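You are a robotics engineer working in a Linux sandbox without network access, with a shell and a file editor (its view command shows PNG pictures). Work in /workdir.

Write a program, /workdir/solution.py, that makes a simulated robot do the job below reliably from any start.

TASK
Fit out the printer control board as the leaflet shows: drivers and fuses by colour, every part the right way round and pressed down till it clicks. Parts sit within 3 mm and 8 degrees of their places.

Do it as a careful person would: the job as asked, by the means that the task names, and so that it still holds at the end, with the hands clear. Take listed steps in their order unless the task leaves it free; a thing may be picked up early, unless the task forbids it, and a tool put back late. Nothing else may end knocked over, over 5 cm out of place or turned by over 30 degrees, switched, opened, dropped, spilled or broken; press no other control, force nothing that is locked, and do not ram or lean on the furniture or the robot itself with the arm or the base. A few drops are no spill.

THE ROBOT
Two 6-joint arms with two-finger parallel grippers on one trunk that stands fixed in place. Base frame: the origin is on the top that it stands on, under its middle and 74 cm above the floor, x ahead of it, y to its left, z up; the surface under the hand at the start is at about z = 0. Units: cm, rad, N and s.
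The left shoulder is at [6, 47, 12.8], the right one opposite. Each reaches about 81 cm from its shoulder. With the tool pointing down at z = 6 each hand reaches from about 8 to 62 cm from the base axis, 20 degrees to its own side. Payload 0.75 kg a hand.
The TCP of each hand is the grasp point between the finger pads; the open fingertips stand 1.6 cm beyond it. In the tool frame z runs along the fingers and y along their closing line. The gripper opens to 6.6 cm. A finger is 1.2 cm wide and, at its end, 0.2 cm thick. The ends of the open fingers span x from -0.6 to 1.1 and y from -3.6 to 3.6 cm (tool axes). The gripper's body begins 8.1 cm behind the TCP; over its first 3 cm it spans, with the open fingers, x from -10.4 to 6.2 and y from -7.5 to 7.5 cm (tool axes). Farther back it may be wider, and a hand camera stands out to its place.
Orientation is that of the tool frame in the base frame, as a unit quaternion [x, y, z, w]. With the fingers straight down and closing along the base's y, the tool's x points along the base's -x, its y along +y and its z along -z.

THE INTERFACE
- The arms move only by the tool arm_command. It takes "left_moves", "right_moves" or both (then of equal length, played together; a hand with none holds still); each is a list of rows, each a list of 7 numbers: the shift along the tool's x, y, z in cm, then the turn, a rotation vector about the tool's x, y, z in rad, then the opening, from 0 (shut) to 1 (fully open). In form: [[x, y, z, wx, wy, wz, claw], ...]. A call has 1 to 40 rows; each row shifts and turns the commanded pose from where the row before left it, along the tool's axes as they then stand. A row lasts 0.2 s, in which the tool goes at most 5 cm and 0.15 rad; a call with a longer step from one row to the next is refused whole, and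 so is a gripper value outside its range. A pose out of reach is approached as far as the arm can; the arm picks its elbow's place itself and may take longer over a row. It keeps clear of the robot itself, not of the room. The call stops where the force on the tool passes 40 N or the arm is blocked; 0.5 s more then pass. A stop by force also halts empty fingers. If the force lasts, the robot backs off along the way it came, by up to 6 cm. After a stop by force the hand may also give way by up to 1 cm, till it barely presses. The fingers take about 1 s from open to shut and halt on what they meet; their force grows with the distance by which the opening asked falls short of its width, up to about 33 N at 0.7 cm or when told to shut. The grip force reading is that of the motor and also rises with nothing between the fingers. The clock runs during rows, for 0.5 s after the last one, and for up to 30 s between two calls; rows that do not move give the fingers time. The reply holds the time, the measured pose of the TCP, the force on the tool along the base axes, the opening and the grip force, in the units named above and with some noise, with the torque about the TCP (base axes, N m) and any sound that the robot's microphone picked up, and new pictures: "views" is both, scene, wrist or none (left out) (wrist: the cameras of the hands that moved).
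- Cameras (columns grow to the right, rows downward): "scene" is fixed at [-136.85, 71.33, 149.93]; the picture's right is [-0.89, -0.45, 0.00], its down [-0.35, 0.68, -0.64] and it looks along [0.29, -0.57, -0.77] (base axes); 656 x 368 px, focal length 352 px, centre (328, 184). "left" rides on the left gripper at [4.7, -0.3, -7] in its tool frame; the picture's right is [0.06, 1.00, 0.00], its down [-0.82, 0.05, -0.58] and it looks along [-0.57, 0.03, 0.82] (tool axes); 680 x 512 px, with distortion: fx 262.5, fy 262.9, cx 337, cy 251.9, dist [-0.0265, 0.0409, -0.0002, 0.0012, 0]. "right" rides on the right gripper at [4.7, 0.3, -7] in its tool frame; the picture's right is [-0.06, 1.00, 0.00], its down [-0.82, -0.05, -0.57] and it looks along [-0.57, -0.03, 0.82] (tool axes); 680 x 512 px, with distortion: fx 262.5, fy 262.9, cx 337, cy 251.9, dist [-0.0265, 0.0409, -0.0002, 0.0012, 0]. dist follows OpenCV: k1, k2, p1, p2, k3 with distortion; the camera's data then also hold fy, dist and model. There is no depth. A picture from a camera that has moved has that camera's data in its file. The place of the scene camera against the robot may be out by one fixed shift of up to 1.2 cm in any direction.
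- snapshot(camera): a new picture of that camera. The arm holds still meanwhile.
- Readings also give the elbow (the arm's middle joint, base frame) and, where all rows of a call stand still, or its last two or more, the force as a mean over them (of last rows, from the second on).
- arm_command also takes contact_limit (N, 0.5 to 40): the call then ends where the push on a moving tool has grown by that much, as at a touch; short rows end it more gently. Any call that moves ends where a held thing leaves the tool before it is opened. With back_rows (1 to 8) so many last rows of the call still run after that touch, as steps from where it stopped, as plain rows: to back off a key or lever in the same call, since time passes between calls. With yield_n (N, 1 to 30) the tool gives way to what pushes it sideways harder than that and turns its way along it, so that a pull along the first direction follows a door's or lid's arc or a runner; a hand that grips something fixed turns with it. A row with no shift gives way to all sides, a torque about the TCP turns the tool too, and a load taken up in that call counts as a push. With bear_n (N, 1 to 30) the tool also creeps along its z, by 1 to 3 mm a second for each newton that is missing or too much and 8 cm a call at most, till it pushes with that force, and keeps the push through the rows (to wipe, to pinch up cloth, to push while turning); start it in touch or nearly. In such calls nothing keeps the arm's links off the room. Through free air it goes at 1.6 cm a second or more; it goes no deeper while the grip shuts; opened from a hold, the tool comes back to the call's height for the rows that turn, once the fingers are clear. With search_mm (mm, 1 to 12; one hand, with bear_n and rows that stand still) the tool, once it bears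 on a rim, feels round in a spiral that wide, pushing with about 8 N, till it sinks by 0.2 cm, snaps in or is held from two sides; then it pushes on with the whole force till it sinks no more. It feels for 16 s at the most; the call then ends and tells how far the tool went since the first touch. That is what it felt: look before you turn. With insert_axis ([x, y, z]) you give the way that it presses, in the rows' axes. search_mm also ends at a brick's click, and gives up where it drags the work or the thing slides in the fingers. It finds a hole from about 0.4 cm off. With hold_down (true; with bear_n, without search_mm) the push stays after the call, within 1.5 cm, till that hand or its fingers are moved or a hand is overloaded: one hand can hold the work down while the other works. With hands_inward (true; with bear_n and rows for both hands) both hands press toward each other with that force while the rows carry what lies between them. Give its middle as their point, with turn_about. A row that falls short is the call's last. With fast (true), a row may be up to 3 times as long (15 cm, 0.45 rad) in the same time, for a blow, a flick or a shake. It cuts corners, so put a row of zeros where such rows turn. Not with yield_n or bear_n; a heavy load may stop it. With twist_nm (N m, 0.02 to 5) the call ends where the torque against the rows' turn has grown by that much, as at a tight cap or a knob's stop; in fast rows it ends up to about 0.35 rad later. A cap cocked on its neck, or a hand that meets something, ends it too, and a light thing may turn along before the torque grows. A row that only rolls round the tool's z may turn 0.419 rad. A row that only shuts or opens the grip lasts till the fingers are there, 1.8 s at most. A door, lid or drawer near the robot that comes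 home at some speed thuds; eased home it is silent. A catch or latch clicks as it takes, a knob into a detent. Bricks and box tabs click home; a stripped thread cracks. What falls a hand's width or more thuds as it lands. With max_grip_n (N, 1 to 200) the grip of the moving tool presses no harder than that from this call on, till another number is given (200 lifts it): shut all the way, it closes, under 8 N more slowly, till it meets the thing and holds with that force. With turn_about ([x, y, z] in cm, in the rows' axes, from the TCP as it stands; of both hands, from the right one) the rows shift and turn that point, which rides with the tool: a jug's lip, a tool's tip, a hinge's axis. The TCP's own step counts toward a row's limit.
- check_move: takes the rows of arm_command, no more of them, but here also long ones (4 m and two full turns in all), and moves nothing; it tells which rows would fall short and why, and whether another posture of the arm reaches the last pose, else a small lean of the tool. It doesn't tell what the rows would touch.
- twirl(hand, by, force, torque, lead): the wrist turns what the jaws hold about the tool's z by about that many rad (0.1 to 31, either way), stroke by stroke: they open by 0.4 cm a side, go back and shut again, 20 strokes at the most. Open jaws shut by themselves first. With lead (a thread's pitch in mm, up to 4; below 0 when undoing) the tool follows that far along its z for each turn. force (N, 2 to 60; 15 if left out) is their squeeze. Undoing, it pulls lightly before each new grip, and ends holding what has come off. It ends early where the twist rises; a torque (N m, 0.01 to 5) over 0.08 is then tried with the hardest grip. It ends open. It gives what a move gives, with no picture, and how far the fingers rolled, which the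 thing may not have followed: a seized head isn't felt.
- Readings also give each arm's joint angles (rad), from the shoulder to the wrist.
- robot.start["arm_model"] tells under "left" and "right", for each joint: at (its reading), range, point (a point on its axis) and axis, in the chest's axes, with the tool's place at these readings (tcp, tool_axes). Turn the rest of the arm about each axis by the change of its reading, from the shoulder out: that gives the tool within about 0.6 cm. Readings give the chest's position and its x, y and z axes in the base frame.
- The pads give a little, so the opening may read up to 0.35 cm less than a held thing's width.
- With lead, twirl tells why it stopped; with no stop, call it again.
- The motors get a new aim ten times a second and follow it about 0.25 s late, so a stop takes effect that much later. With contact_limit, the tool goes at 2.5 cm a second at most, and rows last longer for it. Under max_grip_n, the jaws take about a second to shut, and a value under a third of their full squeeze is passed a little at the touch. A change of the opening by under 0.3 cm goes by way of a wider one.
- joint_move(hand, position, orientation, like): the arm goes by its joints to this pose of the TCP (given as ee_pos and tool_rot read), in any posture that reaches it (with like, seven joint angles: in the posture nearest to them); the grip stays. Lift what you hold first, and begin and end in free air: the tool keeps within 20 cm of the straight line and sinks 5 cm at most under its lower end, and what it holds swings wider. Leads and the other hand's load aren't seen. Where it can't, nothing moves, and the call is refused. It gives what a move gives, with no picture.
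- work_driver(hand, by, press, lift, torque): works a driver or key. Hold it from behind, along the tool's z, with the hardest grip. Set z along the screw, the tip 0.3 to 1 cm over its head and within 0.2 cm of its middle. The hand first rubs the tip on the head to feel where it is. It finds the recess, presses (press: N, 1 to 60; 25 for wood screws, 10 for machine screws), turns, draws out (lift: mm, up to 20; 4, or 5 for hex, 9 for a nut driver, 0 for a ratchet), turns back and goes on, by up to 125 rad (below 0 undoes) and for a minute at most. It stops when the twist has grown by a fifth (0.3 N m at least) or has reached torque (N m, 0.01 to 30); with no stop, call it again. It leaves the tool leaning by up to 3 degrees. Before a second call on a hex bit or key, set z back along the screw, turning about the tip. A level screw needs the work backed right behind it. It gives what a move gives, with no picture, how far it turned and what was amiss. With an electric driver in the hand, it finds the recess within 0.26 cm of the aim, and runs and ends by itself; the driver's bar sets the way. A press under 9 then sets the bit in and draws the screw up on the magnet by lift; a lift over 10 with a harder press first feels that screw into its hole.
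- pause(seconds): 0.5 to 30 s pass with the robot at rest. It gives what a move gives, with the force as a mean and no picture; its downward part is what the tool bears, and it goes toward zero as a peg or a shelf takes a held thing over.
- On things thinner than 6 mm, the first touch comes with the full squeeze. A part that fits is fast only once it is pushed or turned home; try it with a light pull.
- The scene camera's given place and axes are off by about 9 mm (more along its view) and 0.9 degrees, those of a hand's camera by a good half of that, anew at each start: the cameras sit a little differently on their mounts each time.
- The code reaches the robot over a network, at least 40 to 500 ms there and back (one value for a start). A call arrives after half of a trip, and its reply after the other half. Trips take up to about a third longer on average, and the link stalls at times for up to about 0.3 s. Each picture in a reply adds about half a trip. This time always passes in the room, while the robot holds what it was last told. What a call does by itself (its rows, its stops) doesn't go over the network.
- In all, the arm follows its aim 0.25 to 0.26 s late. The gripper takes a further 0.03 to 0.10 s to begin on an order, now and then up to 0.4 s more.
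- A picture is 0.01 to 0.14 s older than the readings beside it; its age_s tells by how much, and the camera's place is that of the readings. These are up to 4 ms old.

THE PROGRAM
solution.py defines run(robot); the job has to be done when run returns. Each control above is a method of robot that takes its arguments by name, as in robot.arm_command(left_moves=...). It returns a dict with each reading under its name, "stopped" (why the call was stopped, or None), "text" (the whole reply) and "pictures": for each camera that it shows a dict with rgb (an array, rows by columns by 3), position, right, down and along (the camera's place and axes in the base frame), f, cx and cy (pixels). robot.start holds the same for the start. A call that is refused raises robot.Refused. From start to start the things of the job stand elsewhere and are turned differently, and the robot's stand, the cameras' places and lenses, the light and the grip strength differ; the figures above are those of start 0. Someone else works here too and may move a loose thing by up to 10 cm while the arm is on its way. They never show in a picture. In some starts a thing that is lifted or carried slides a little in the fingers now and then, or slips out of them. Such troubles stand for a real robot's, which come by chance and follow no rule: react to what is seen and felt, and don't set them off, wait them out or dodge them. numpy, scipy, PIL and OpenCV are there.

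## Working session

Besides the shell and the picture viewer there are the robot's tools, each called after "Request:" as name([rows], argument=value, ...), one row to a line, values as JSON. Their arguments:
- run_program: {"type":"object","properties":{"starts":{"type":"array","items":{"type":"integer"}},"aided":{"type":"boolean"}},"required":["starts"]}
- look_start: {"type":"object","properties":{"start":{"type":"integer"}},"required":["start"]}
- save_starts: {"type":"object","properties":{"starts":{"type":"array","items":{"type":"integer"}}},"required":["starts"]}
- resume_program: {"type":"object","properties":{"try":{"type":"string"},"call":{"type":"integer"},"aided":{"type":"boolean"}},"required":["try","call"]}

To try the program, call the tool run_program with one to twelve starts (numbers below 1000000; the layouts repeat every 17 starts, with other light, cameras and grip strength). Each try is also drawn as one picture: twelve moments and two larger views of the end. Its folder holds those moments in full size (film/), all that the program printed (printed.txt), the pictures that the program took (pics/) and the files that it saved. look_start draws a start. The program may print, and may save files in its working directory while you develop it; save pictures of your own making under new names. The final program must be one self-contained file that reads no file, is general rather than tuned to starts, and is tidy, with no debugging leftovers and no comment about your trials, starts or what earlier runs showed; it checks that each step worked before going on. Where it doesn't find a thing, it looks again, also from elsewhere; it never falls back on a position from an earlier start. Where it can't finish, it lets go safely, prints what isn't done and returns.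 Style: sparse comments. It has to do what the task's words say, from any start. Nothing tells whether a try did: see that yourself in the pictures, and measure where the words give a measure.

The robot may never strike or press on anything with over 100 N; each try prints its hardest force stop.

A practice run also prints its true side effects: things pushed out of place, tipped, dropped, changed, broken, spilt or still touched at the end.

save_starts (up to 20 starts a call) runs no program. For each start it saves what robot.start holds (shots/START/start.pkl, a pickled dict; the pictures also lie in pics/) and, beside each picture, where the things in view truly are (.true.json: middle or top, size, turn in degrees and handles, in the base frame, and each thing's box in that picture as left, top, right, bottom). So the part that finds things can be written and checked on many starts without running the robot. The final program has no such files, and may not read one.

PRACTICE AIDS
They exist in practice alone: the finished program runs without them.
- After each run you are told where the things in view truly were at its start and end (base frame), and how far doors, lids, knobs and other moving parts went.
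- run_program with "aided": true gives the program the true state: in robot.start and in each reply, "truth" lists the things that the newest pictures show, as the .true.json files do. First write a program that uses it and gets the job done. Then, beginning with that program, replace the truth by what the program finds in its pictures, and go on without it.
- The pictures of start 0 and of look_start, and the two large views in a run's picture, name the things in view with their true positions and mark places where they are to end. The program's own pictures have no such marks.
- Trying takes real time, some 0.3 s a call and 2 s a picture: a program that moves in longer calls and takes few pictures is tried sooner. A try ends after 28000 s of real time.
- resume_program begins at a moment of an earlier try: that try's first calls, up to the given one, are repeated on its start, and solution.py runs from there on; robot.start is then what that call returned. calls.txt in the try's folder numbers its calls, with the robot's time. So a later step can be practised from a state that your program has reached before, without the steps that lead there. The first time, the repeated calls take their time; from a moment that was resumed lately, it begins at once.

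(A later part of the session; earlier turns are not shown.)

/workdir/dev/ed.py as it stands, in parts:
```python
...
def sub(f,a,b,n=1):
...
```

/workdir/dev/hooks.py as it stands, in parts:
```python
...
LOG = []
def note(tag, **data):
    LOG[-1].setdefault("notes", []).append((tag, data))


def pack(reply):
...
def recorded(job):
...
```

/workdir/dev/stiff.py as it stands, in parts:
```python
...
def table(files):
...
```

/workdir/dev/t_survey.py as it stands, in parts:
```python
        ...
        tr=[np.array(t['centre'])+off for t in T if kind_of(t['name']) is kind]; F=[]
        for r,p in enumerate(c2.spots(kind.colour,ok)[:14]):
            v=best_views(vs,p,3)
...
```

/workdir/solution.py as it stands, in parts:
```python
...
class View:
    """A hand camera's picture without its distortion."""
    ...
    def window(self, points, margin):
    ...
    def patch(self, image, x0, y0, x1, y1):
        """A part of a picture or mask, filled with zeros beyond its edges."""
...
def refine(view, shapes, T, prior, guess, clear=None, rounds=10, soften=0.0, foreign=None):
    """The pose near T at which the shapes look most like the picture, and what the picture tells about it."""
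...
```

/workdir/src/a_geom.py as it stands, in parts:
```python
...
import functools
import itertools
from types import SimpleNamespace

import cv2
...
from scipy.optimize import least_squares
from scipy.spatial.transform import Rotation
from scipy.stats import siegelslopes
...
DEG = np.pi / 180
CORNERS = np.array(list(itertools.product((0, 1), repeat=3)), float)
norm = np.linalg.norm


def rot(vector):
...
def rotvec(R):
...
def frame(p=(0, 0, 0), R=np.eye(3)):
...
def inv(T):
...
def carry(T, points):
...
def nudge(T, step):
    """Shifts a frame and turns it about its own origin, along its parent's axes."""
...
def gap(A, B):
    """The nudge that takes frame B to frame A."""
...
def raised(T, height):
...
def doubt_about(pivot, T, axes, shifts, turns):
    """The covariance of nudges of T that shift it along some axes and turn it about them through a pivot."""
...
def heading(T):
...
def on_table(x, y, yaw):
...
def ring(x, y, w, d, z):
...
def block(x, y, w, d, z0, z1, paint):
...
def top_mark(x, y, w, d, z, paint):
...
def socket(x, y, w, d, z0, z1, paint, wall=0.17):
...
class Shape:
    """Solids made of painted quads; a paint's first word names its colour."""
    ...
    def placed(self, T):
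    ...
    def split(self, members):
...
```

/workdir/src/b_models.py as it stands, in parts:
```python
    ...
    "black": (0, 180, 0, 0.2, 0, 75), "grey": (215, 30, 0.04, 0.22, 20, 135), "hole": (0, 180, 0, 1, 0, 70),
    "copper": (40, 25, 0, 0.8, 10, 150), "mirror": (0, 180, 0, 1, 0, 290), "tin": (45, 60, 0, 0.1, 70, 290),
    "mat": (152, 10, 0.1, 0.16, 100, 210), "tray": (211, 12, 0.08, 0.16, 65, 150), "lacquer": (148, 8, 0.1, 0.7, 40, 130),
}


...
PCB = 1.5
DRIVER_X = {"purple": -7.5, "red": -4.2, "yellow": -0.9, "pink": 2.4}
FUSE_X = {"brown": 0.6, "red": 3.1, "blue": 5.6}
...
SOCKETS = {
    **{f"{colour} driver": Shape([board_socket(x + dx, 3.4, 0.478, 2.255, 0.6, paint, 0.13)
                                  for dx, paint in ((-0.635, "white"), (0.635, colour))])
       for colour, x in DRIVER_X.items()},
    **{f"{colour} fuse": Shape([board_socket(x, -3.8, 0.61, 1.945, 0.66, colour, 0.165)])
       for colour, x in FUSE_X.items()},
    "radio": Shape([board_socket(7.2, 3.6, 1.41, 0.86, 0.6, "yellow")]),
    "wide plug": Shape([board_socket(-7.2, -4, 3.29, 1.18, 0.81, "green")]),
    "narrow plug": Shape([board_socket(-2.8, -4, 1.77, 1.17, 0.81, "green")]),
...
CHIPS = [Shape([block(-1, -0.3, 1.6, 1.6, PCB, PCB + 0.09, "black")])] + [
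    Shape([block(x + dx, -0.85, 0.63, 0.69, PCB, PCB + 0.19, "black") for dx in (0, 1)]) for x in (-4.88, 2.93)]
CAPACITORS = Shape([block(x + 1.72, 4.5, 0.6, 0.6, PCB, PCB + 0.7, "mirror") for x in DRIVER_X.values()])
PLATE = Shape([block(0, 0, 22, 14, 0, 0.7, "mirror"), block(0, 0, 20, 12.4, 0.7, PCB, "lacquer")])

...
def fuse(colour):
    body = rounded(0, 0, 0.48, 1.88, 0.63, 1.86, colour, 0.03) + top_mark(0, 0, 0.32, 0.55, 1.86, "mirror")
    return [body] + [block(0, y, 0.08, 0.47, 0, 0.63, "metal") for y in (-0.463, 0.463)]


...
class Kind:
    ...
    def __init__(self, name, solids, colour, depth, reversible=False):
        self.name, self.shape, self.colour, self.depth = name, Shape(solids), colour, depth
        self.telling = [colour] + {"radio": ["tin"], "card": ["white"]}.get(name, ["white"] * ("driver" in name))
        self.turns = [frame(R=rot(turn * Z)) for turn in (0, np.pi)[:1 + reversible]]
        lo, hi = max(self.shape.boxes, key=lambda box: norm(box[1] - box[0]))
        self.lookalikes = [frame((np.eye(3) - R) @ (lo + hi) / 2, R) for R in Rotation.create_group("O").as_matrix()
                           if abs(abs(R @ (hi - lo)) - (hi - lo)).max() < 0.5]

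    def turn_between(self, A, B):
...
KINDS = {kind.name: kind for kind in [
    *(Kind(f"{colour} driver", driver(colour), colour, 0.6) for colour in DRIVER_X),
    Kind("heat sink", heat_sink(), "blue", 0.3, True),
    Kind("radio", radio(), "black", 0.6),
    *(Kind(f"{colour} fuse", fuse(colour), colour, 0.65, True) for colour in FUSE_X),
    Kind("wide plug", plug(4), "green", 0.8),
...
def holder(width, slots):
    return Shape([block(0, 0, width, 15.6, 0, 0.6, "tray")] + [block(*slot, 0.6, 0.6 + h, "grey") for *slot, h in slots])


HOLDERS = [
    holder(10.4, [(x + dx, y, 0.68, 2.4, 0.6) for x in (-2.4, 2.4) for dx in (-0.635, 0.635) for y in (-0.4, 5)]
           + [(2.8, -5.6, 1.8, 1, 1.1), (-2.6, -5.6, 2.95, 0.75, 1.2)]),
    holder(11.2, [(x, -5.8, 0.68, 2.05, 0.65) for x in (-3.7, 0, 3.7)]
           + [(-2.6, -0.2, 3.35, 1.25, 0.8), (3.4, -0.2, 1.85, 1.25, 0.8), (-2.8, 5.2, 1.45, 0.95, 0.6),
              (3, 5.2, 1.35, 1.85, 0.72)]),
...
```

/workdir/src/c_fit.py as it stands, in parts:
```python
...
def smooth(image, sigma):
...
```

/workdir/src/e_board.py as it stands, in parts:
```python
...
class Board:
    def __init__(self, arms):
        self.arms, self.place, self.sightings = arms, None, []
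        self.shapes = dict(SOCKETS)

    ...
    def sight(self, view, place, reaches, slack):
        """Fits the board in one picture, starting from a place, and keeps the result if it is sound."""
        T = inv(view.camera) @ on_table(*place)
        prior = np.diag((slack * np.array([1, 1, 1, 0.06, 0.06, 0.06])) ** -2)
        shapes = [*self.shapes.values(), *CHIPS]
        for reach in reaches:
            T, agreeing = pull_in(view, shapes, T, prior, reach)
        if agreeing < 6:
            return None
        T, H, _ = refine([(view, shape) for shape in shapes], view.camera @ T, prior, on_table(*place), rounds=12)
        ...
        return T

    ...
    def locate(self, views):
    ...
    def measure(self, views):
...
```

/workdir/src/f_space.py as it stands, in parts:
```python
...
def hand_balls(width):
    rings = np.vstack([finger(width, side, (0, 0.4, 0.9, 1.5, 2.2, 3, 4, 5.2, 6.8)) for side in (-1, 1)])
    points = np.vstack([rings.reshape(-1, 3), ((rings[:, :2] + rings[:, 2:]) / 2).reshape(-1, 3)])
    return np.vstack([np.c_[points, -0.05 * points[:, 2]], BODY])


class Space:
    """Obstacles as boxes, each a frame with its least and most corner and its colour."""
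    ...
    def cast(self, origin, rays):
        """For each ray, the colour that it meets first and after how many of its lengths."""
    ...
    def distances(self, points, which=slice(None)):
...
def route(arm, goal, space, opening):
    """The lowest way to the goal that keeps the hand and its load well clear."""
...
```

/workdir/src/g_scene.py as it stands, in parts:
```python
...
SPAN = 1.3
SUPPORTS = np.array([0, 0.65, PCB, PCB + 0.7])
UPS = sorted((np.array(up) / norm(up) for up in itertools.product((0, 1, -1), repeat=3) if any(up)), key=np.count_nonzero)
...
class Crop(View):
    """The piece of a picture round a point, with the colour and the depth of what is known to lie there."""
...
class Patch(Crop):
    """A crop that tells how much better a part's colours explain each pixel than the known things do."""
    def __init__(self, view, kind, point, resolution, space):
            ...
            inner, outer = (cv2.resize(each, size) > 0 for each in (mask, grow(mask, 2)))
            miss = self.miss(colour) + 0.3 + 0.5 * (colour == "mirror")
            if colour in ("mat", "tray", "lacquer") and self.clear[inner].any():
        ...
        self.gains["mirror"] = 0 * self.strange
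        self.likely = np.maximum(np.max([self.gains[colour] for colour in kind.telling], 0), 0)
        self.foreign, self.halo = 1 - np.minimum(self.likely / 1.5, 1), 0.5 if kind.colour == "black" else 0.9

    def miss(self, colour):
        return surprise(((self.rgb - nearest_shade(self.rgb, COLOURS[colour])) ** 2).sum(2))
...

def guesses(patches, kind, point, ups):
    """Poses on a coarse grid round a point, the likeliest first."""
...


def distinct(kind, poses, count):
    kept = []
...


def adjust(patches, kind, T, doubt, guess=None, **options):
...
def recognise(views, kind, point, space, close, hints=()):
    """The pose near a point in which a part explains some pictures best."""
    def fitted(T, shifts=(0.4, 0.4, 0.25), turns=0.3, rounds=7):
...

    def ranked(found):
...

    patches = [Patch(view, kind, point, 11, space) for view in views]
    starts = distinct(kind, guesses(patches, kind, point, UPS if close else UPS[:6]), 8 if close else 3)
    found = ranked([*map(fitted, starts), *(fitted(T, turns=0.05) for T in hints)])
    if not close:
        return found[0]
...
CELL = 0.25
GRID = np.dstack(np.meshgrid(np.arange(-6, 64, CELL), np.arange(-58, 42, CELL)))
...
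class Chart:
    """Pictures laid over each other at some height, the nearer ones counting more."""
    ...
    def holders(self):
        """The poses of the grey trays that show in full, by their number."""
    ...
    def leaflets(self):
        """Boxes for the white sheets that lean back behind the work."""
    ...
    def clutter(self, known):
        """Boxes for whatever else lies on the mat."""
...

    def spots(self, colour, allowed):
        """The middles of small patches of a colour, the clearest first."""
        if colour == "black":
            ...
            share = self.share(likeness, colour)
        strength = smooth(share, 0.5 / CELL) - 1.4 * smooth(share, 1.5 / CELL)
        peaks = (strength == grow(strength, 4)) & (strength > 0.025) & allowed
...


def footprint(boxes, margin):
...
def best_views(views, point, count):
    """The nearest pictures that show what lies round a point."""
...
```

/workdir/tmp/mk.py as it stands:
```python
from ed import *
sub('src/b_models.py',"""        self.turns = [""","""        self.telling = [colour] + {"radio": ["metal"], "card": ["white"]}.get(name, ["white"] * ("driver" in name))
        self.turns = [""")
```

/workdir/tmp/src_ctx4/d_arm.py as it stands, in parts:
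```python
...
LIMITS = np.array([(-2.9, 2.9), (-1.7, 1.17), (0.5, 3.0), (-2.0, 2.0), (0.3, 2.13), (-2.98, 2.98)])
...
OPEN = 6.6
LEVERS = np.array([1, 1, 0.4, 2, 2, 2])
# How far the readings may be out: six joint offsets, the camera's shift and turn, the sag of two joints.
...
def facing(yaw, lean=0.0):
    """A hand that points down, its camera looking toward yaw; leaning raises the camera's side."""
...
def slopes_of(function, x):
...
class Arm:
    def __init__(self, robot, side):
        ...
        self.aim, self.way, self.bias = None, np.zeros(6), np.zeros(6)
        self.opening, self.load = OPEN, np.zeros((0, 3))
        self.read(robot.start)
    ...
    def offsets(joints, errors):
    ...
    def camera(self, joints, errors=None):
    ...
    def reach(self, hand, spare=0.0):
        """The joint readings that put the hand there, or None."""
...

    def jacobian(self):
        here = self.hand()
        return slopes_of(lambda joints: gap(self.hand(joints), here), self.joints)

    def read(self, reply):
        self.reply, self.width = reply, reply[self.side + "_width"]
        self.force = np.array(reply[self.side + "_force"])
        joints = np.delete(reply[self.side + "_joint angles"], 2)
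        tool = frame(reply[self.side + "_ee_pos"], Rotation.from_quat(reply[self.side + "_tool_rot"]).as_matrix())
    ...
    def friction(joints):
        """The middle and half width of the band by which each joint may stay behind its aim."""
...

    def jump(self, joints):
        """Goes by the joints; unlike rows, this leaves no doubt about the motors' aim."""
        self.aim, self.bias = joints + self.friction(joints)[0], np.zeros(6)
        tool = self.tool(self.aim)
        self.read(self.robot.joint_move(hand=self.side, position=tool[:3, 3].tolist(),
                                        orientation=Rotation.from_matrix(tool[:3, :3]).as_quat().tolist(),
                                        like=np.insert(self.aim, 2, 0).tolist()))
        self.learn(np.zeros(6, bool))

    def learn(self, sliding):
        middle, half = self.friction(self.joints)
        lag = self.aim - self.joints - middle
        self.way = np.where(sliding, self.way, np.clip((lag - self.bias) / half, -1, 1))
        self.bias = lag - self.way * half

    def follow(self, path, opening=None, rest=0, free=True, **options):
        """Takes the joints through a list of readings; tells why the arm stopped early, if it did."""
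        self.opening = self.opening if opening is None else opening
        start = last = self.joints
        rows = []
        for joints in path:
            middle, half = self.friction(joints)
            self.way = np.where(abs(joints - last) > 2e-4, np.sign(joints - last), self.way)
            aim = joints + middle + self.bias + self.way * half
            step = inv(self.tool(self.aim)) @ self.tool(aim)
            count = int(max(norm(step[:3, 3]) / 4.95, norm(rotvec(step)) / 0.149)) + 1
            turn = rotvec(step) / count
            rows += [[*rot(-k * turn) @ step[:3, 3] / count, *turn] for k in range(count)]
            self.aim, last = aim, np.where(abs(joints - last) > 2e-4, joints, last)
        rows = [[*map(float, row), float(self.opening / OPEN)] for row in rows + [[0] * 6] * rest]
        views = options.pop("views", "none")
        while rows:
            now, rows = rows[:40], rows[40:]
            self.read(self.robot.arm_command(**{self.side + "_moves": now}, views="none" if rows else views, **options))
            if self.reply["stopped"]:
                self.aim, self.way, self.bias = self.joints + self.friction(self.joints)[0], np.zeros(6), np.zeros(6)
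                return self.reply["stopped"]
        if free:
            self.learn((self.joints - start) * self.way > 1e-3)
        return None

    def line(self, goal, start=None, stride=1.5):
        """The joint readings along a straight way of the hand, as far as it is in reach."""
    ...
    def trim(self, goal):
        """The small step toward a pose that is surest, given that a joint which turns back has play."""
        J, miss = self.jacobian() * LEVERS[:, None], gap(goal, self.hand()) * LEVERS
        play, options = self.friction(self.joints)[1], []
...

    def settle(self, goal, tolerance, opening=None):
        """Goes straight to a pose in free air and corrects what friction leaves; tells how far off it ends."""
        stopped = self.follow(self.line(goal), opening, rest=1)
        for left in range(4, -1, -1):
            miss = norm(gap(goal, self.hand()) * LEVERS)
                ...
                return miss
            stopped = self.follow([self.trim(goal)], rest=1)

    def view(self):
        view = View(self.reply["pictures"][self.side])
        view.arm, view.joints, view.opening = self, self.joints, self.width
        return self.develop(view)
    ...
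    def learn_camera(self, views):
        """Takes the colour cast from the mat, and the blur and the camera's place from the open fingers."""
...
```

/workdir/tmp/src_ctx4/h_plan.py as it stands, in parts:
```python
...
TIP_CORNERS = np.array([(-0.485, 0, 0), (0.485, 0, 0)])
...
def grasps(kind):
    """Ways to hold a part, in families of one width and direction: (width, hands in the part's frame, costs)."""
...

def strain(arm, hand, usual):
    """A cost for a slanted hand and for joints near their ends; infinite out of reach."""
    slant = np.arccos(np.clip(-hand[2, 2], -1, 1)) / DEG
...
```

View /workdir/tmp/c.png

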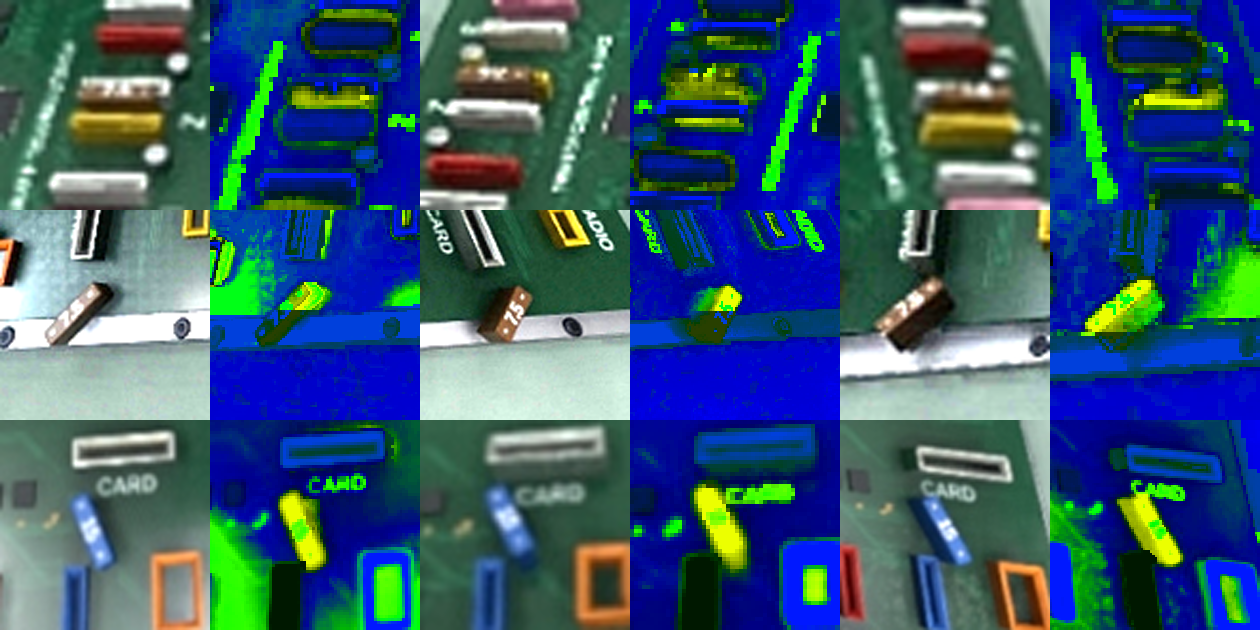

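```bash
cd /workdir; cat > tmp/e.py <<'E'
from ed import *
f='src/g_scene.py'
sub(f,'''miss = self.miss(colour) + 0.3 + 0.5 * (colour == "mirror")''','''miss = self.miss("steel" if colour == "mirror" else colour) + 0.3''')
sub(f,'''        self.likely = np.maximum(np.max([self.gains[colour] for colour in kind.telling], 0), 0)
        self.foreign, self.halo = 1 - np.minimum(self.likely / 1.5, 1), 0.5 if kind.colour == "black" else 0.9
''','''        likely = np.maximum(np.max([self.gains[colour] for colour in kind.telling], 0), 0)
        self.likely = cv2.morphologyEx(likely, cv2.MORPH_OPEN, np.ones((2 * int(0.5 + self.blur) + 1,) * 2))
        self.foreign, self.halo = 1 - np.minimum(likely / 1.5, 1), 0.5 if kind.colour == "black" else 0.9
''')
sub(f,'''    def spots(self, colour, allowed):
        """The middles of small patches of a colour, the clearest first."""''','''    def spots(self, colour, known, allowed):
        """The middles of small patches of a colour that no known thing accounts for, the clearest first."""''')
sub(f,'''        strength = smooth(share, 0.5''','''        twins = ("mirror", "white", "grey", "black") if colour == "black" else (colour,)
        share = share * ~footprint([box for box in known if box[3] in twins and box[2][2] > 1], 0.25)
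        strength = smooth(share, 0.5''')
f='src/b_models.py'
sub(f,'''"mirror": (0, 180, 0, 1, 0, 290), "tin": (45, 60, 0, 0.1, 70, 290),
''','''"tin": (45, 60, 0, 0.1, 70, 290), "steel": (0, 180, 0, 0.15, 20, 330),
''')
sub(f,'''0.1, 0.7, 40, 130),
''','''0.1, 0.7, 40, 130),
    "mirror": (0, 180, 0, 1, 0, 290),
''')
sub(f,'top_mark(0, 0, 0.32, 0.55, 1.86','top_mark(0, 0, 0.32, 0.7, 1.86')
sub('dev/t_survey.py','c2.spots(kind.colour,ok)','c2.spots(kind.colour,bs,ok)')
E
./py tmp/e.py
./py dev/t_survey.py 6,8,10,11,7 > tmp/o1 2>&1 & ./py dev/t_survey.py 12,13,15,17,5; wait; cat tmp/o1
```

```text
12 [-117, -91] [ 0.4 -0.4 -0. ] 41s 98 [(47.0, -18, 25), (36.0, 39, 47)] 46.2 4.0 
  narrow plug r1 s6.0 f1.57 [ 11.9 -31.7   1.2] vs s3.2 f0.70 [34.  30.   0.8]
13 [-67, -90] [ 0.5  0.4 -0. ] 45s 93 [(47.5, -26, 17)] 47.0 -4.7 
  radio r0 s4.9 f1.09 [ 21.9 -21.9   1.4] vs s2.8 f0.66 [ 15.6 -50.1   2.8]
  narrow plug r1 s3.8 f1.07 [15.6 -4.8  1.2] vs s3.8 f1.28 [33.3 31.   1.1]
15 [-90, -97] [-0.3 -0.1 -0. ] 49s 99 [(48.8, -32, 10)] 49.9 -9.7 
  radio r0 s5.4 f1.23 [ 40.3 -15.3   0.8] vs s2.8 f0.66 [54.9 35.8  3. ]
  brown fuse r2 s0.7 f0.32 [ 28.4 -13.5   1.7]
  narrow plug r1 s6.4 f1.65 [ 45.  -19.4   1.2] vs s3.7 f1.25 [38.2 30.4  1.1]
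17 [-96, -97] [ 0.5 -0.1 -0. ] 49s 100 [(47.8, -21, 22), (52.4, 30, 42)] 47.1 0.8 
  yellow driver r1 s4.4 f1.48 [42.9 22.9  0.6] vs s2.7 f0.75 [31.  33.9  0.7]
  brown fuse r0 s3.7 f1.29 [ 11.8 -23.6   0.5] vs s2.8 f0.84 [31.  33.5  0.8]
  narrow plug r0 s6.2 f1.69 [ 40.7 -38.    1.2] vs s3.3 f0.81 [38.5 25.2  0.7]
5 [-85, -89] [-0.2  0.3 -0. ] 35s 77 [(51.7, -32, 11), (50.0, 36, 42)] 51.6 -11.7 
  narrow plug r1 s6.7 f1.90 [ 26.5 -38.    1.2] vs s4.1 f0.92 [37.8 31.1  0.6]
6 [-92, -89] [-0.   0.1 -0. ] 45s 110 [(52.7, -32, 11)] 51.9 -11.7 
  radio r2 s1.5 f0.37 [ 31.1 -20.8   0.8]
  brown fuse r2 s3.1 f1.06 [ 21.5 -37.7   0.3] vs s1.7 f0.70 [39.2 34.8  0.8]
8 [-90, -90] [ 1.1 -0.4 -0. ] 49s 100 [(47.8, -19, 24), (34.2, 39, 48)] 46.4 3.6 
  brown fuse r2 s-2.5 f-1.40 [28.3 -3.1  1.7] vs s0.3 f0.09 [35.5 34.4  0.7]
  narrow plug r1 s5.5 f1.43 [35.1 -6.7  1.2] vs s2.9 f0.70 [34.3 30.   0.7]
10 [-90, -92] [-0.2 -0.4 -0. ] 49s 99 [(47.7, -24, 19)] 47.8 -2.4 
  radio r0 s2.9 f0.73 [ 9.8 -2.5  0.8] vs s2.5 f0.58 [46.1 35.6  2.8]
11 [-91, -92] [ 1.  0. -0.] 44s 88 [(48.5, -28, 15)] 46.8 -7.8 
  radio r0 s2.5 f0.57 [12.5  0.6  0.8] vs s3.1 f0.74 [ 15.3 -50.8   2.9]
7 [-110, -90] [ 0.  -0.2 -0. ] 43s 92 [(46.5, -30, 13), (46.2, 34, 42)] 45.9 -8.7 
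```

```bash
cd /workdir; cat > tmp/e.py <<'E'
from ed import *
f='src/d_arm.py'
s=open(f).read()
a=s.index('    def jump(self'); b=s.index('    def line(self')
s=s[:a]+'''    def jump(self, joints):
        """Goes by the joints; unlike rows, this leaves no doubt about the motors' aim."""
        self.aim, self.bias = joints + self.friction(joints)[0], np.zeros(6)
        tool = self.tool(self.aim)
        try:
            self.read(self.robot.joint_move(hand=self.side, position=tool[:3, 3].tolist(),
                                            orientation=Rotation.from_matrix(tool[:3, :3]).as_quat().tolist(),
                                            like=np.insert(self.aim, 2, 0).tolist()))
        except self.robot.Refused:
            say("jump refused")  # DEV
            self.aim = self.joints + self.friction(self.joints)[0]
        self.learn(False)

    def learn(self, sliding):
        middle, half = self.friction(self.joints)
        lag = self.aim - self.joints - middle
        self.way = np.where(sliding, self.way, np.clip((lag - self.bias) / half, -1, 1))
        self.bias = np.clip(lag - self.way * half, -0.012, 0.012)

    def send(self, aims, opening=None, views="none"):
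        """Takes the motors' aim through a list; tells why the arm stopped early, if it did."""
        self.opening = self.opening if opening is None else opening
        rows = []
        for aim in aims:
            step = inv(self.tool(self.aim)) @ self.tool(aim)
            count = int(max(norm(step[:3, 3]) / 4.95, norm(rotvec(step)) / 0.149)) + 1
            turn, self.aim = rotvec(step) / count, aim
            rows += [[*rot(-k * turn) @ step[:3, 3] / count, *turn] for k in range(count)]
        rows = [[*map(float, row), float(self.opening / OPEN)] for row in rows + [[0] * 6]]
        while rows:
            now, rows = rows[:40], rows[40:]
            self.read(self.robot.arm_command(**{self.side + "_moves": now}, views="none" if rows else views))
            if stopped := self.reply["stopped"]:
                say("STOP", stopped, self.force)  # DEV
                self.jump(self.joints)
                return stopped
        return None

    def follow(self, path, opening=None, views="none"):
        """Takes the joints through a list of readings, aiming as far ahead as their friction needs."""
        start = last = self.joints
        aims = []
        for joints in path:
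            (middle, half), moving = self.friction(joints), abs(joints - last) > 2e-4
            self.way, last = np.where(moving, np.sign(joints - last), self.way), np.where(moving, joints, last)
            self.bias = self.bias * (abs(joints - start) < 0.06)
            aims.append(joints + middle + self.bias + self.way * half)
        stopped = self.send(aims, opening, views)
        if not stopped:
            self.learn((self.joints - start) * self.way > 1e-3)
        return stopped

    def guide(self, point, shift, shakes):
        """Lowers a point of the hand by the shoulder and steers it (x, y, z, yaw) by the wrist, shaken free of friction."""
        used, step = [1, 3, 4, 5], np.zeros(6)
        step[used] = np.linalg.solve(self.jacobian(point)[np.ix_((0, 1, 2, 5), used)], shift)
        way = self.way * (1, 0, 1, 0, 0, 0) + (0, 1, 0, 0, 0, 0)
        start, self.way = self.aim + (way - self.way) * self.friction(self.joints)[1], way
        parts = np.minimum(np.arange(1, len(shakes) + 1) / (len(shakes) - 1), 1)
        stopped = self.send([start + part * step + shake * SHAKE for part, shake in zip(parts, shakes)])
        self.learn(not stopped)
        return stopped

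    def push(self, joints, point, force, offsets):
        """Bears on something with a force while the motors' aim goes through some offsets."""
        (middle, half), J = self.friction(joints), self.jacobian(point)
        way = np.tanh(20 * np.linalg.solve(J, np.r_[force, 0, 0, 0]))
        return self.send([joints + middle + 0.7 * way * half + force @ J[:3] / STIFFNESS + offset for offset in offsets])

    def relax(self, opening=None, views="none"):
        """Takes all push out of the joints, and then moves the fingers."""
        self.way, self.bias = np.zeros((2, 6))
        return self.send([self.joints + self.friction(self.joints)[0]], opening, views)

'''+s[b:]
s=s.replace('''    def jacobian(self):
        here = self.hand()
        return slopes_of(lambda joints: gap(self.hand(joints), here), self.joints)
''','''    def jacobian(self, point):
        ride = inv(self.hand()) @ frame(point)
        return slopes_of(lambda joints: gap(self.hand(joints) @ ride, frame(point)), self.joints)
''')
s=s.replace('self.jacobian() * LEVERS','self.jacobian(goal[:3, 3]) * LEVERS')
s=s.replace('''        self.force = np.array(reply[self.side + "_force"])
''','''        self.force = np.array(reply[self.side + "_force"])  # DEV
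        self.clicked |= any(sound in str(reply.get("heard")) for sound in ("snap", "click"))
''')
s=s.replace('self.opening, self.load = OPEN, np.zeros((0, 3))','self.opening, self.load, self.clicked = OPEN, np.zeros((0, 3)), False')
s=s.replace('def settle(self, goal, tolerance, opening=None):','def settle(self, goal, tolerance):').replace('self.follow(self.line(goal), opening, rest=1)','self.follow(self.line(goal, stride=0.8))').replace('self.follow([self.trim(goal)], rest=1)','self.follow([self.trim(goal)])').replace('range(4, -1, -1)','range(3, -1, -1)')
s=s.replace('''LEVERS = np''','''STIFFNESS = np.array([7000, 33000, 30000, 7500, 7500, 2000])
SHAKE = np.array([0, 0, 0, -1, 1, -1]) / 1000
LEVERS = np''')
s=s.replace('''        view = View(self.reply["pictures"][self.side])
''','''        pictures = self.reply["pictures"] or self.robot.snapshot(camera=self.side)["pictures"]
        view = View(pictures[self.side])
        view.index = note("view", side=self.side, joints=self.joints, width=self.width)  # DEV
''')
open(f,'w').write(s)

f='src/f_space.py'
sub(f,'''    points = np.vstack([rings.reshape(-1, 3), ((rings[:, :2] + rings[:, 2:]) / 2).reshape(-1, 3)])
''','''    points = np.linspace(rings[:, :2], rings[:, 2:], 4).reshape(-1, 3)
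''')

f='src/g_scene.py'
s=open(f).read()
a=s.index('def guesses'); b=s.index('def distinct')
s=s[:a]+'''def lying(up, yaw):
    """The turn that brings a direction of a part to the top."""
    return rot(yaw * Z) @ rot(np.arccos(up[2]) * X) @ rot(np.arctan2(*up[:2]) * Z)


def guesses(patches, kind, point, turns):
    """For each turn the best pose on a coarse grid round a point, the likeliest first."""
    shape, steps, options = kind.shape, np.arange(-SPAN, SPAN, 0.12), []
    grid = np.array(list(itertools.product(point[0] + steps, point[1] + steps, SUPPORTS)))
    for R in turns:
        places = grid - ((shape.vertices - shape.middle) @ R[2]).min() * Z
        scores = sum(patch.scores(shape, frame(point - R @ shape.middle, R), places) for patch in patches)
        options.append((scores.max() * (1 if abs(R[2]).max() > 0.99 else 0.93),
                        frame(places[scores.argmax()] - R @ shape.middle, R)))
    return [T for _, T in sorted(options, key=lambda option: -option[0])]


'''+s[b:]
s=s.replace('''    starts = distinct(kind, guesses(patches, kind, point, UPS if close else UPS[:6]), 8 if close else 3)
    found = ranked([*map(fitted, starts), *(fitted(T, turns=0.05) for T in hints)])
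''','''    turns = [lying(up, yaw * DEG) for up in UPS[:26 if close else 6] for yaw in range(0, 360, 20)
             if len(kind.turns) == 1 or (*up[:2], yaw < 180) > (0, 0, False)]
    starts = distinct(kind, guesses(patches, kind, point, turns), 8 if close else 3)
    found = ranked([*map(fitted, starts), *(fitted(T, turns=0.05) for T in hints)])
''')
open(f,'w').write(s)

f='src/b_models.py'
sub(f,'''    return Shape([block(0, 0, width, 15.6, 0, 0.6, "tray")] + [block(*slot, 0.6, 0.6 + h, "grey") for *slot, h in slots])''',
'''    return Shape([block(0, 0, width, 15.6, 0, 0.6, "tray")] + [socket(*slot, 0.6, 0.6 + h, "grey", 0.2) for *slot, h in slots])''')

f='src/h_plan.py'
s=open(f).read()
s=s[:s.index('def strain')]+'''def strain(arm, hand):
    """A cost for a slanted hand and for joints near their ends; infinite out of reach."""
    slant = np.arccos(max(-1, min(-hand[2, 2], 1))) / DEG
    joints = arm.reach(hand, 0.05) if slant < 62 else None
    if joints is None or arm.reach(raised(hand, 3), 0.02) is None:
        return np.inf
    return (slant / 42) ** 2 + 0.5 * np.exp(-abs(joints[:, None] - LIMITS) / 0.2).sum()


def squeeze(space, hand, width):
    """A cost for how tight it is where the open hand comes straight down and shuts, and the opening that suits best."""
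    options = [(np.inf, width)]
    for play in (0.55, 0.35, 0.2) if space.room(hand, hand_balls(width), 0.1) > 0.06 else ():
        balls, room = hand_balls(width + 2 * play), 0.4
        for height in (0, 0.5, 1.2, 2.4):
            room = min(room, space.room(raised(hand, height), balls, 0.4))
            if room < 0.03:
                break
        else:
            options.append((0.1 / (room + 0.05) + 0.12 / play, width + 2 * play))
            if room > 0.39:
                break
    return min(options)


NO_PLAN = SimpleNamespace(cost=np.inf)
COST = operator.attrgetter("cost")


def plan_moves(arms, kind, start, goals, space, failed=()):
    """For each goal, the cheapest arm and grasp that take a part there; grasps like those that failed cost more."""
    usable, plans = [], []
    for (width, hands, costs), arm in itertools.product(grasps(kind), arms):
        first, holds = strain(arm, start @ hands[0]), []
        first += sum(np.exp(-norm(gap(hands[0], grasp)[3:]) / 0.5) for grasp in failed) if first < np.inf else 0
        for hand, cost in zip(hands, costs) if first < np.inf else ():
            if len(holds) < 14 and carry(start @ hand, TIP_CORNERS)[:, 2].min() > 0.05:
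                taking, wide = squeeze(space, start @ hand, width)
                holds += [(first + cost + taking, hand, wide)] * (taking < np.inf)
        usable += [(arm, width, holds)] * bool(holds)
    for goal in goals:
        best, options = NO_PLAN, []
        for arm, width, holds in usable:
            second = strain(arm, goal @ holds[0][1])
            options += [(cost + second, arm, width, hand, wide) for cost, hand, wide in holds]
        for cost, arm, width, hand, wide in sorted(options, key=lambda option: option[0]):
            if cost + 0.45 < best.cost:
                leaving, loose = squeeze(space, goal @ hand, width)
                best = min(best, SimpleNamespace(cost=cost + leaving, arm=arm, grasp=hand, width=width, wide=wide,
                                                 loose=loose, goal=goal), key=COST)
        plans.append(best)
    return plans


def stopovers(kind, spots):
    """Poses in which a part rests on the table, each with a cost for how easily it would tip."""
    for up in UPS[:6]:
        heights = kind.shape.vertices @ up
        slender = np.ptp(heights) / sorted(np.ptp(kind.shape.vertices[heights < heights.min() + 0.16], axis=0) + 0.01)[1]
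        if slender < 3.5 and (len(kind.turns) == 1 or up[:2].sum() >= 0):
            for spot, yaw in itertools.product(spots, range(0, 360, 30)):
                R = lying(up, yaw * DEG)
                yield 0.3 * slender, frame(spot + np.ptp(heights) / 2 * Z - R @ kind.shape.middle, R)


def plan_stopover(arms, kind, start, seats, space, spots, failed):
    """The move to the pose on the table from which a part gets best to its seat."""
    costs, poses = zip(*stopovers(kind, spots))
    onward = np.min([list(map(COST, plan_moves(arms, kind, seat, poses, space))) for seat in seats], 0)
    plans = plan_moves(arms, kind, start, poses, space, failed)
    best = np.argmin([0.5 * plan.cost + cost + min(later, 30) for plan, cost, later in zip(plans, costs, onward)])
    return plans[best], onward[best]


# ---------------------------------------------------------------- a way off the board for a part that is stuck in it

def over_pcb(points):
    return (abs(points[..., :2]) < PLATE.boxes[1, 1, :2] + 0.1).all(-1)


def way_off(outline, fingers, space):
    """The cost and the steps of the way that slides points of a part and of the fingers off the PCB."""
    pivot, step = outline.mean(0) * (1, 1, 0), 0.125
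    cells = np.dstack(np.meshgrid(np.arange(-14, 14, step), np.arange(-10, 10, step), 0, indexing="ij")) + pivot % step
    points, yaws = np.vstack([outline, fingers]) - pivot, np.arange(-5, 6) * 15 * DEG
    rooms = {z: space.distances(cells.reshape(-1, 3) + z * Z).min(0).reshape(cells.shape[:2]) for z in set(points[:, 2].round(2))}
    tolls, free = [], []
    for turned in (points @ rot(-yaw * Z) for yaw in yaws):
        room = np.min([np.roll(rooms[z], -np.rint(point[:2] / step).astype(int), (0, 1))
                       for point, z in zip(turned, points[:, 2].round(2))], 0)
        tolls.append(step * (1 + (0.25 / np.maximum(room + 0.05, 0.02)) ** 2))
        free.append(~np.any([over_pcb(cells + point) for point in turned[:len(outline)]], 0))
    (columns, rows), tolls = cells.shape[:2], np.ravel(tolls)
    lengths = {1: 1, rows: 1, rows - 1: 1.4, rows + 1: 1.4, rows * columns: 2}
    graph = diags([(tolls[k:] + tolls[:-k]) / 2 * length for k, length in lengths.items()], list(lengths), format="csr")
    costs, onward, _ = dijkstra(graph, False, np.flatnonzero(free), True, min_only=True)
    nodes = [len(yaws) // 2 * rows * columns + norm(cells - pivot, axis=2).argmin()]
    while onward[nodes[-1]] >= 0:
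        nodes.append(onward[nodes[-1]])
    return costs[nodes[0]], [frame(cells[i, j], rot(yaws[k] * Z)) @ frame(-pivot)
                             for k, i, j in zip(*np.unravel_index(nodes, np.shape(free)))]


def plan_slide(arms, kind, start, board, space, fittings, failed):
    """The arm, the upright grasp on a part's top and the hand's way that bring the part off the board."""
    shape, best = kind.shape, NO_PLAN
    top = shape.boxes[shape.boxes[:, 1, 2] > shape.hi[2] - 0.45]
    lo, hi = top[:, 0].min(0), top[:, 1].max(0)
    corners = carry(inv(board) @ start, ring(*shape.middle[:2], *shape.size[:2], 0)) * (1, 1, 0) + (PCB + 0.05) * Z
    outline = np.linspace(corners, np.roll(corners, 1, 0), 6, endpoint=False).reshape(-1, 3)
    for axis, height in itertools.product((0, 1), np.arange(max(lo[2], PCB - start[2, 2]) + 0.07, hi[2] - 0.2, 0.33)[:3]):
        width, closing = float(hi[axis] - lo[axis]), np.eye(3)[axis]
        hands = [frame((*(lo + hi)[:2] / 2, height), np.c_[np.cross(Z, sign * closing), sign * closing, -Z]) for sign in (1, -1)]
        if squeeze(space, start @ hands[0], width)[0] == np.inf:
            continue
        fingers = carry(inv(board) @ start @ hands[0], hand_balls(width)[:, :3])
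        toll, steps = way_off(outline, fingers[fingers[:, 2] < 3], fittings)
        for arm, hand in itertools.product(arms, hands):
            way = [board @ step @ inv(board) @ start @ hand for step in steps]
            sideways = sum(abs((b - a)[:3, 3] @ a[:3, 0]) for a, b in zip(way, way[1:])) / (0.125 * len(way))
            taking, wide = squeeze(space, way[0], width)
            cost = 0.15 * toll + taking + 2 * sideways + 0.6 / (hi[2] - height) + max(strain(arm, each) for each in way)
            cost += sum(norm(gap(hand, grasp)) < 0.2 for grasp in failed) * 1.5
            best = min(best, SimpleNamespace(cost=cost, arm=arm, grasp=hand, width=width, wide=wide, loose=wide, way=way), key=COST)
    return best
'''
open(f,'w').write(s)
f='src/a_geom.py'
sub(f,'import itertools\n','import itertools\nimport operator\n')
sub(f,'from scipy.spatial.transform','from scipy.sparse import diags\nfrom scipy.sparse.csgraph import dijkstra\nfrom scipy.spatial.transform')
sub(f,'norm = np.linalg.norm\n','norm = np.linalg.norm\nnote = say = lambda *a, **k: None  # DEV\n')
E
./py tmp/e.py
cat > src/i_bench.py <<'E'
from h_plan import *

# ---------------------------------------------------------------- what is known of the bench, and looking at it

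TABLE = (np.eye(4), (-50, -99, -5), (99, 99, 0), "mat")
ROBOT = [(np.eye(4), (-9, -5.5, 0), (5.5, 5.5, 40), "mat")] + [
    (frame((0, y, 0)), (-8, -half, 0), (front, half, top), "black") for y in (-47, 47)
    for front, half, top in ((13, 8, 18), (16.5, 10.5, 2))]
LOOKOUTS = {"left": [(37, 28), (37, 17), (37, 6), (17, 6), (17, 17), (19, 26)],
            "right": [(37, -42), (37, -31), (37, -20), (37, -9), (16, -9), (14, -20), (16, -29), (24, -41)]}
# Close looks: how the hand leans, and where the top of the part is in the hand's frame.
STANCES = [(-15, (0.5, 0, 2.2)), (0, (-1.5, 0, 2.4)), (0, (0.5, 0, 4.5)), (18, (-0.5, 0, 3)), (-30, (0.5, 0, 4)),
           (35, (0, 0, 4))]


class Trouble(Exception):
    """A step that did not work."""


class Part:
    def __init__(self, name, kind, seat):
        self.name, self.kind, self.seat = name, kind, seat
        self.pose = self.held = None
        self.fitted, self.failed, self.leads = False, [], []

    @property
    def middle(self):
        return carry(self.pose, self.kind.shape.middle)

    def box(self):
        margin = 0.15 * (self.held is not None)
        return self.pose, self.kind.shape.lo - margin, self.kind.shape.hi + margin, self.kind.colour


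def parts_in_order():
    """The leaflet's steps."""
    def plugged(name):
        return Part(name, KINDS[name], frame((*SOCKETS[name].middle[:2], PCB)))

    drivers = [plugged(f"{colour} driver") for colour in DRIVER_X]
    sinks = [Part(f"heat sink of the {each.name}", KINDS["heat sink"], raised(each.seat, 0.76)) for each in drivers]
    others = ["radio", *(f"{colour} fuse" for colour in FUSE_X), "wide plug", "narrow plug", "relay", "stick", "card"]
    return [*drivers, *sinks, *map(plugged, others)]


class Bench:
    def __init__(self, robot):
        self.arms = [Arm(robot, side) for side in ("left", "right")]
        self.board, self.parts = Board(self.arms), parts_in_order()
        self.holders, self.leaflets, self.clutter, self.lookouts = {}, [], [], []
        self.working = None

    def boxes(self, *without):
        boxes = [TABLE, *ROBOT, *self.leaflets, *self.clutter]
        if self.board.place is not None:
            boxes += [box for shape in (PLATE, *FITTINGS) if shape not in without for box in shape.placed(self.board.pose)]
        boxes += [box for number, pose in self.holders.items() if number not in without for box in HOLDERS[number].placed(pose)]
        return boxes + [part.box() for part in self.parts if part.pose is not None and part not in without]

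    def space(self, *without):
        return Space(self.boxes(*without))

    def free_spots(self, part):
        """Places on the mat near the board with much room round them."""
        room = cv2.distanceTransform((~footprint(self.boxes(part)[1:], 0)).astype(np.uint8), cv2.DIST_L2, 5) * CELL
        worth, spots = np.minimum(room, 4) - 0.06 * norm((GRID - (30, 0)) * (1, 2), axis=2), []
        for _ in range(3):
            spots.append(np.r_[GRID.reshape(-1, 2)[worth.argmax()], 0])
            worth[norm(GRID - spots[-1][:2], axis=2) < 10] = -9
        return spots

    @staticmethod
    def parked(arm):
        return arm.reach(frame((27, 36 * arm.sign, 20), facing(-60 * arm.sign * DEG)))

    def go(self, arm, joints, opening=None, then=(), views="none"):
        """Moves an arm through free air, the other one out of the way."""
        if joints is None:
            raise Trouble("out of reach")
        if self.working not in (None, arm):
            self.go(self.working, self.parked(self.working), OPEN)
        self.working, opening = arm, arm.opening if opening is None else opening
        space = self.space(*(part for part in self.parts if part.held is not None))
        if stopped := arm.follow([*route(arm, joints, space, opening), *then], opening, views):
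            raise Trouble(stopped)

    def look(self, arm, joints):
        self.go(arm, joints, OPEN, views="wrist")
        return arm.view()

    def get_bearings(self):
        """Looks over the whole bench with both hands, and calibrates the arms on the board."""
        views, near = [], []
        for arm in self.arms:
            arm.jump(self.parked(arm))
        for arm in self.arms:
            own = [self.look(arm, arm.reach(frame((x, y, 15.5), facing(-90 * arm.sign * DEG)))) for x, y in LOOKOUTS[arm.side]]
            arm.learn_camera(own)
            views += own
            own = [view for view in own if abs(view.camera[1, 3]) < 26]
            self.board.locate(own)
            for yaw, lean, roll in np.array([(-90, -25, 0), (-10, 0, 15), (-160, -10, -15)]) * DEG:
                R = facing(yaw * arm.sign, lean) @ rot(roll * arm.sign * X)
                joints = arm.reach(frame(self.board.pose[:3, 3] + (0, 3 * arm.sign, 2) - R @ (2.5, 0, 8), R))
                if joints is not None:
                    own.append(self.look(arm, joints))
                    views.append(own[-1])
            near += own
        fitting = self.board.measure(near)
        say("board", self.board.place * (1, 1, 57.3), fitting)  # DEV
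        note("calib", place=self.board.place, arms={a.side: dict(errors=a.errors, gain=a.gain, blur=a.blur, mount=a.mount) for a in self.arms})  # DEV
        if fitting < 3:
            raise Trouble("the board was not found")
        self.lookouts = [(view.arm, view.joints) for view in views]
        return views

    def candidates(self, views, kinds, allowed=True):
        """What might be a part of some kinds in some pictures, the likeliest first."""
        trays = [HOLDERS[number].placed(pose)[0] for number, pose in self.holders.items()]
        chart = Chart(views, 1 + 1.3 * footprint(PLATE.placed(self.board.pose), 0) + 0.6 * footprint(trays, 0))
        allowed = allowed & ~footprint(ROBOT + self.leaflets, 0.5) & (abs(GRID - (28, -6)) < (29, 43)).all(2)
        known, space, found = self.boxes(), self.space(), []
        for kind in kinds:
            for point in chart.spots(kind.colour, known, allowed)[:12]:
                if best := best_views(views, point, 3):
                    found.append(recognise(best, kind, point, space, False, self.slots(kind, point)))
                    found[-1].spot = point
        return sorted(found, key=lambda each: -each.score)

    def take_stock(self, views):
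        """Finds the holders, the leaflet, the loose parts and what else lies about."""
        loose = [part for part in self.parts if not part.fitted]
        for part in loose:
            part.pose = None
        chart = Chart(views, 0.6)
        self.holders, self.leaflets, self.clutter = self.holders | chart.holders(), chart.leaflets(), []
        found = self.candidates(views, dict.fromkeys(part.kind for part in loose))

        def taken(point):
            return any(part.pose is not None and norm((part.middle - point)[:2]) < 1.6 for part in loose)

        for part in loose:
            if part.kind.name == "card" and 0 in self.holders:
                part.pose = self.holders[0] @ SLOTS["card"][0]
        for each in found:
            part = next((part for part in loose if part.kind is each.kind and part.pose is None), None)
            if part and each.fit > 0.2 and not taken(each.middle):
                part.pose, part.score = each.pose, each.score
        for part in loose:
            part.leads = [each for each in found if each.kind is part.kind and not taken(each.middle) and not taken(each.spot)]
        self.clutter = chart.clutter(self.boxes()[1:])
        note("stock", views=[v.index for v in views], boxes=self.boxes())  # DEV

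    def slots(self, kind, point):
        """The poses near a point in which a part would stand in the holder or in the board."""
        poses = [self.board.pose @ part.seat for part in self.parts if part.kind is kind and not part.fitted]
        poses += [self.holders[0] @ slot for slot in SLOTS.get(kind.name.split()[-1], ()) if 0 in self.holders]
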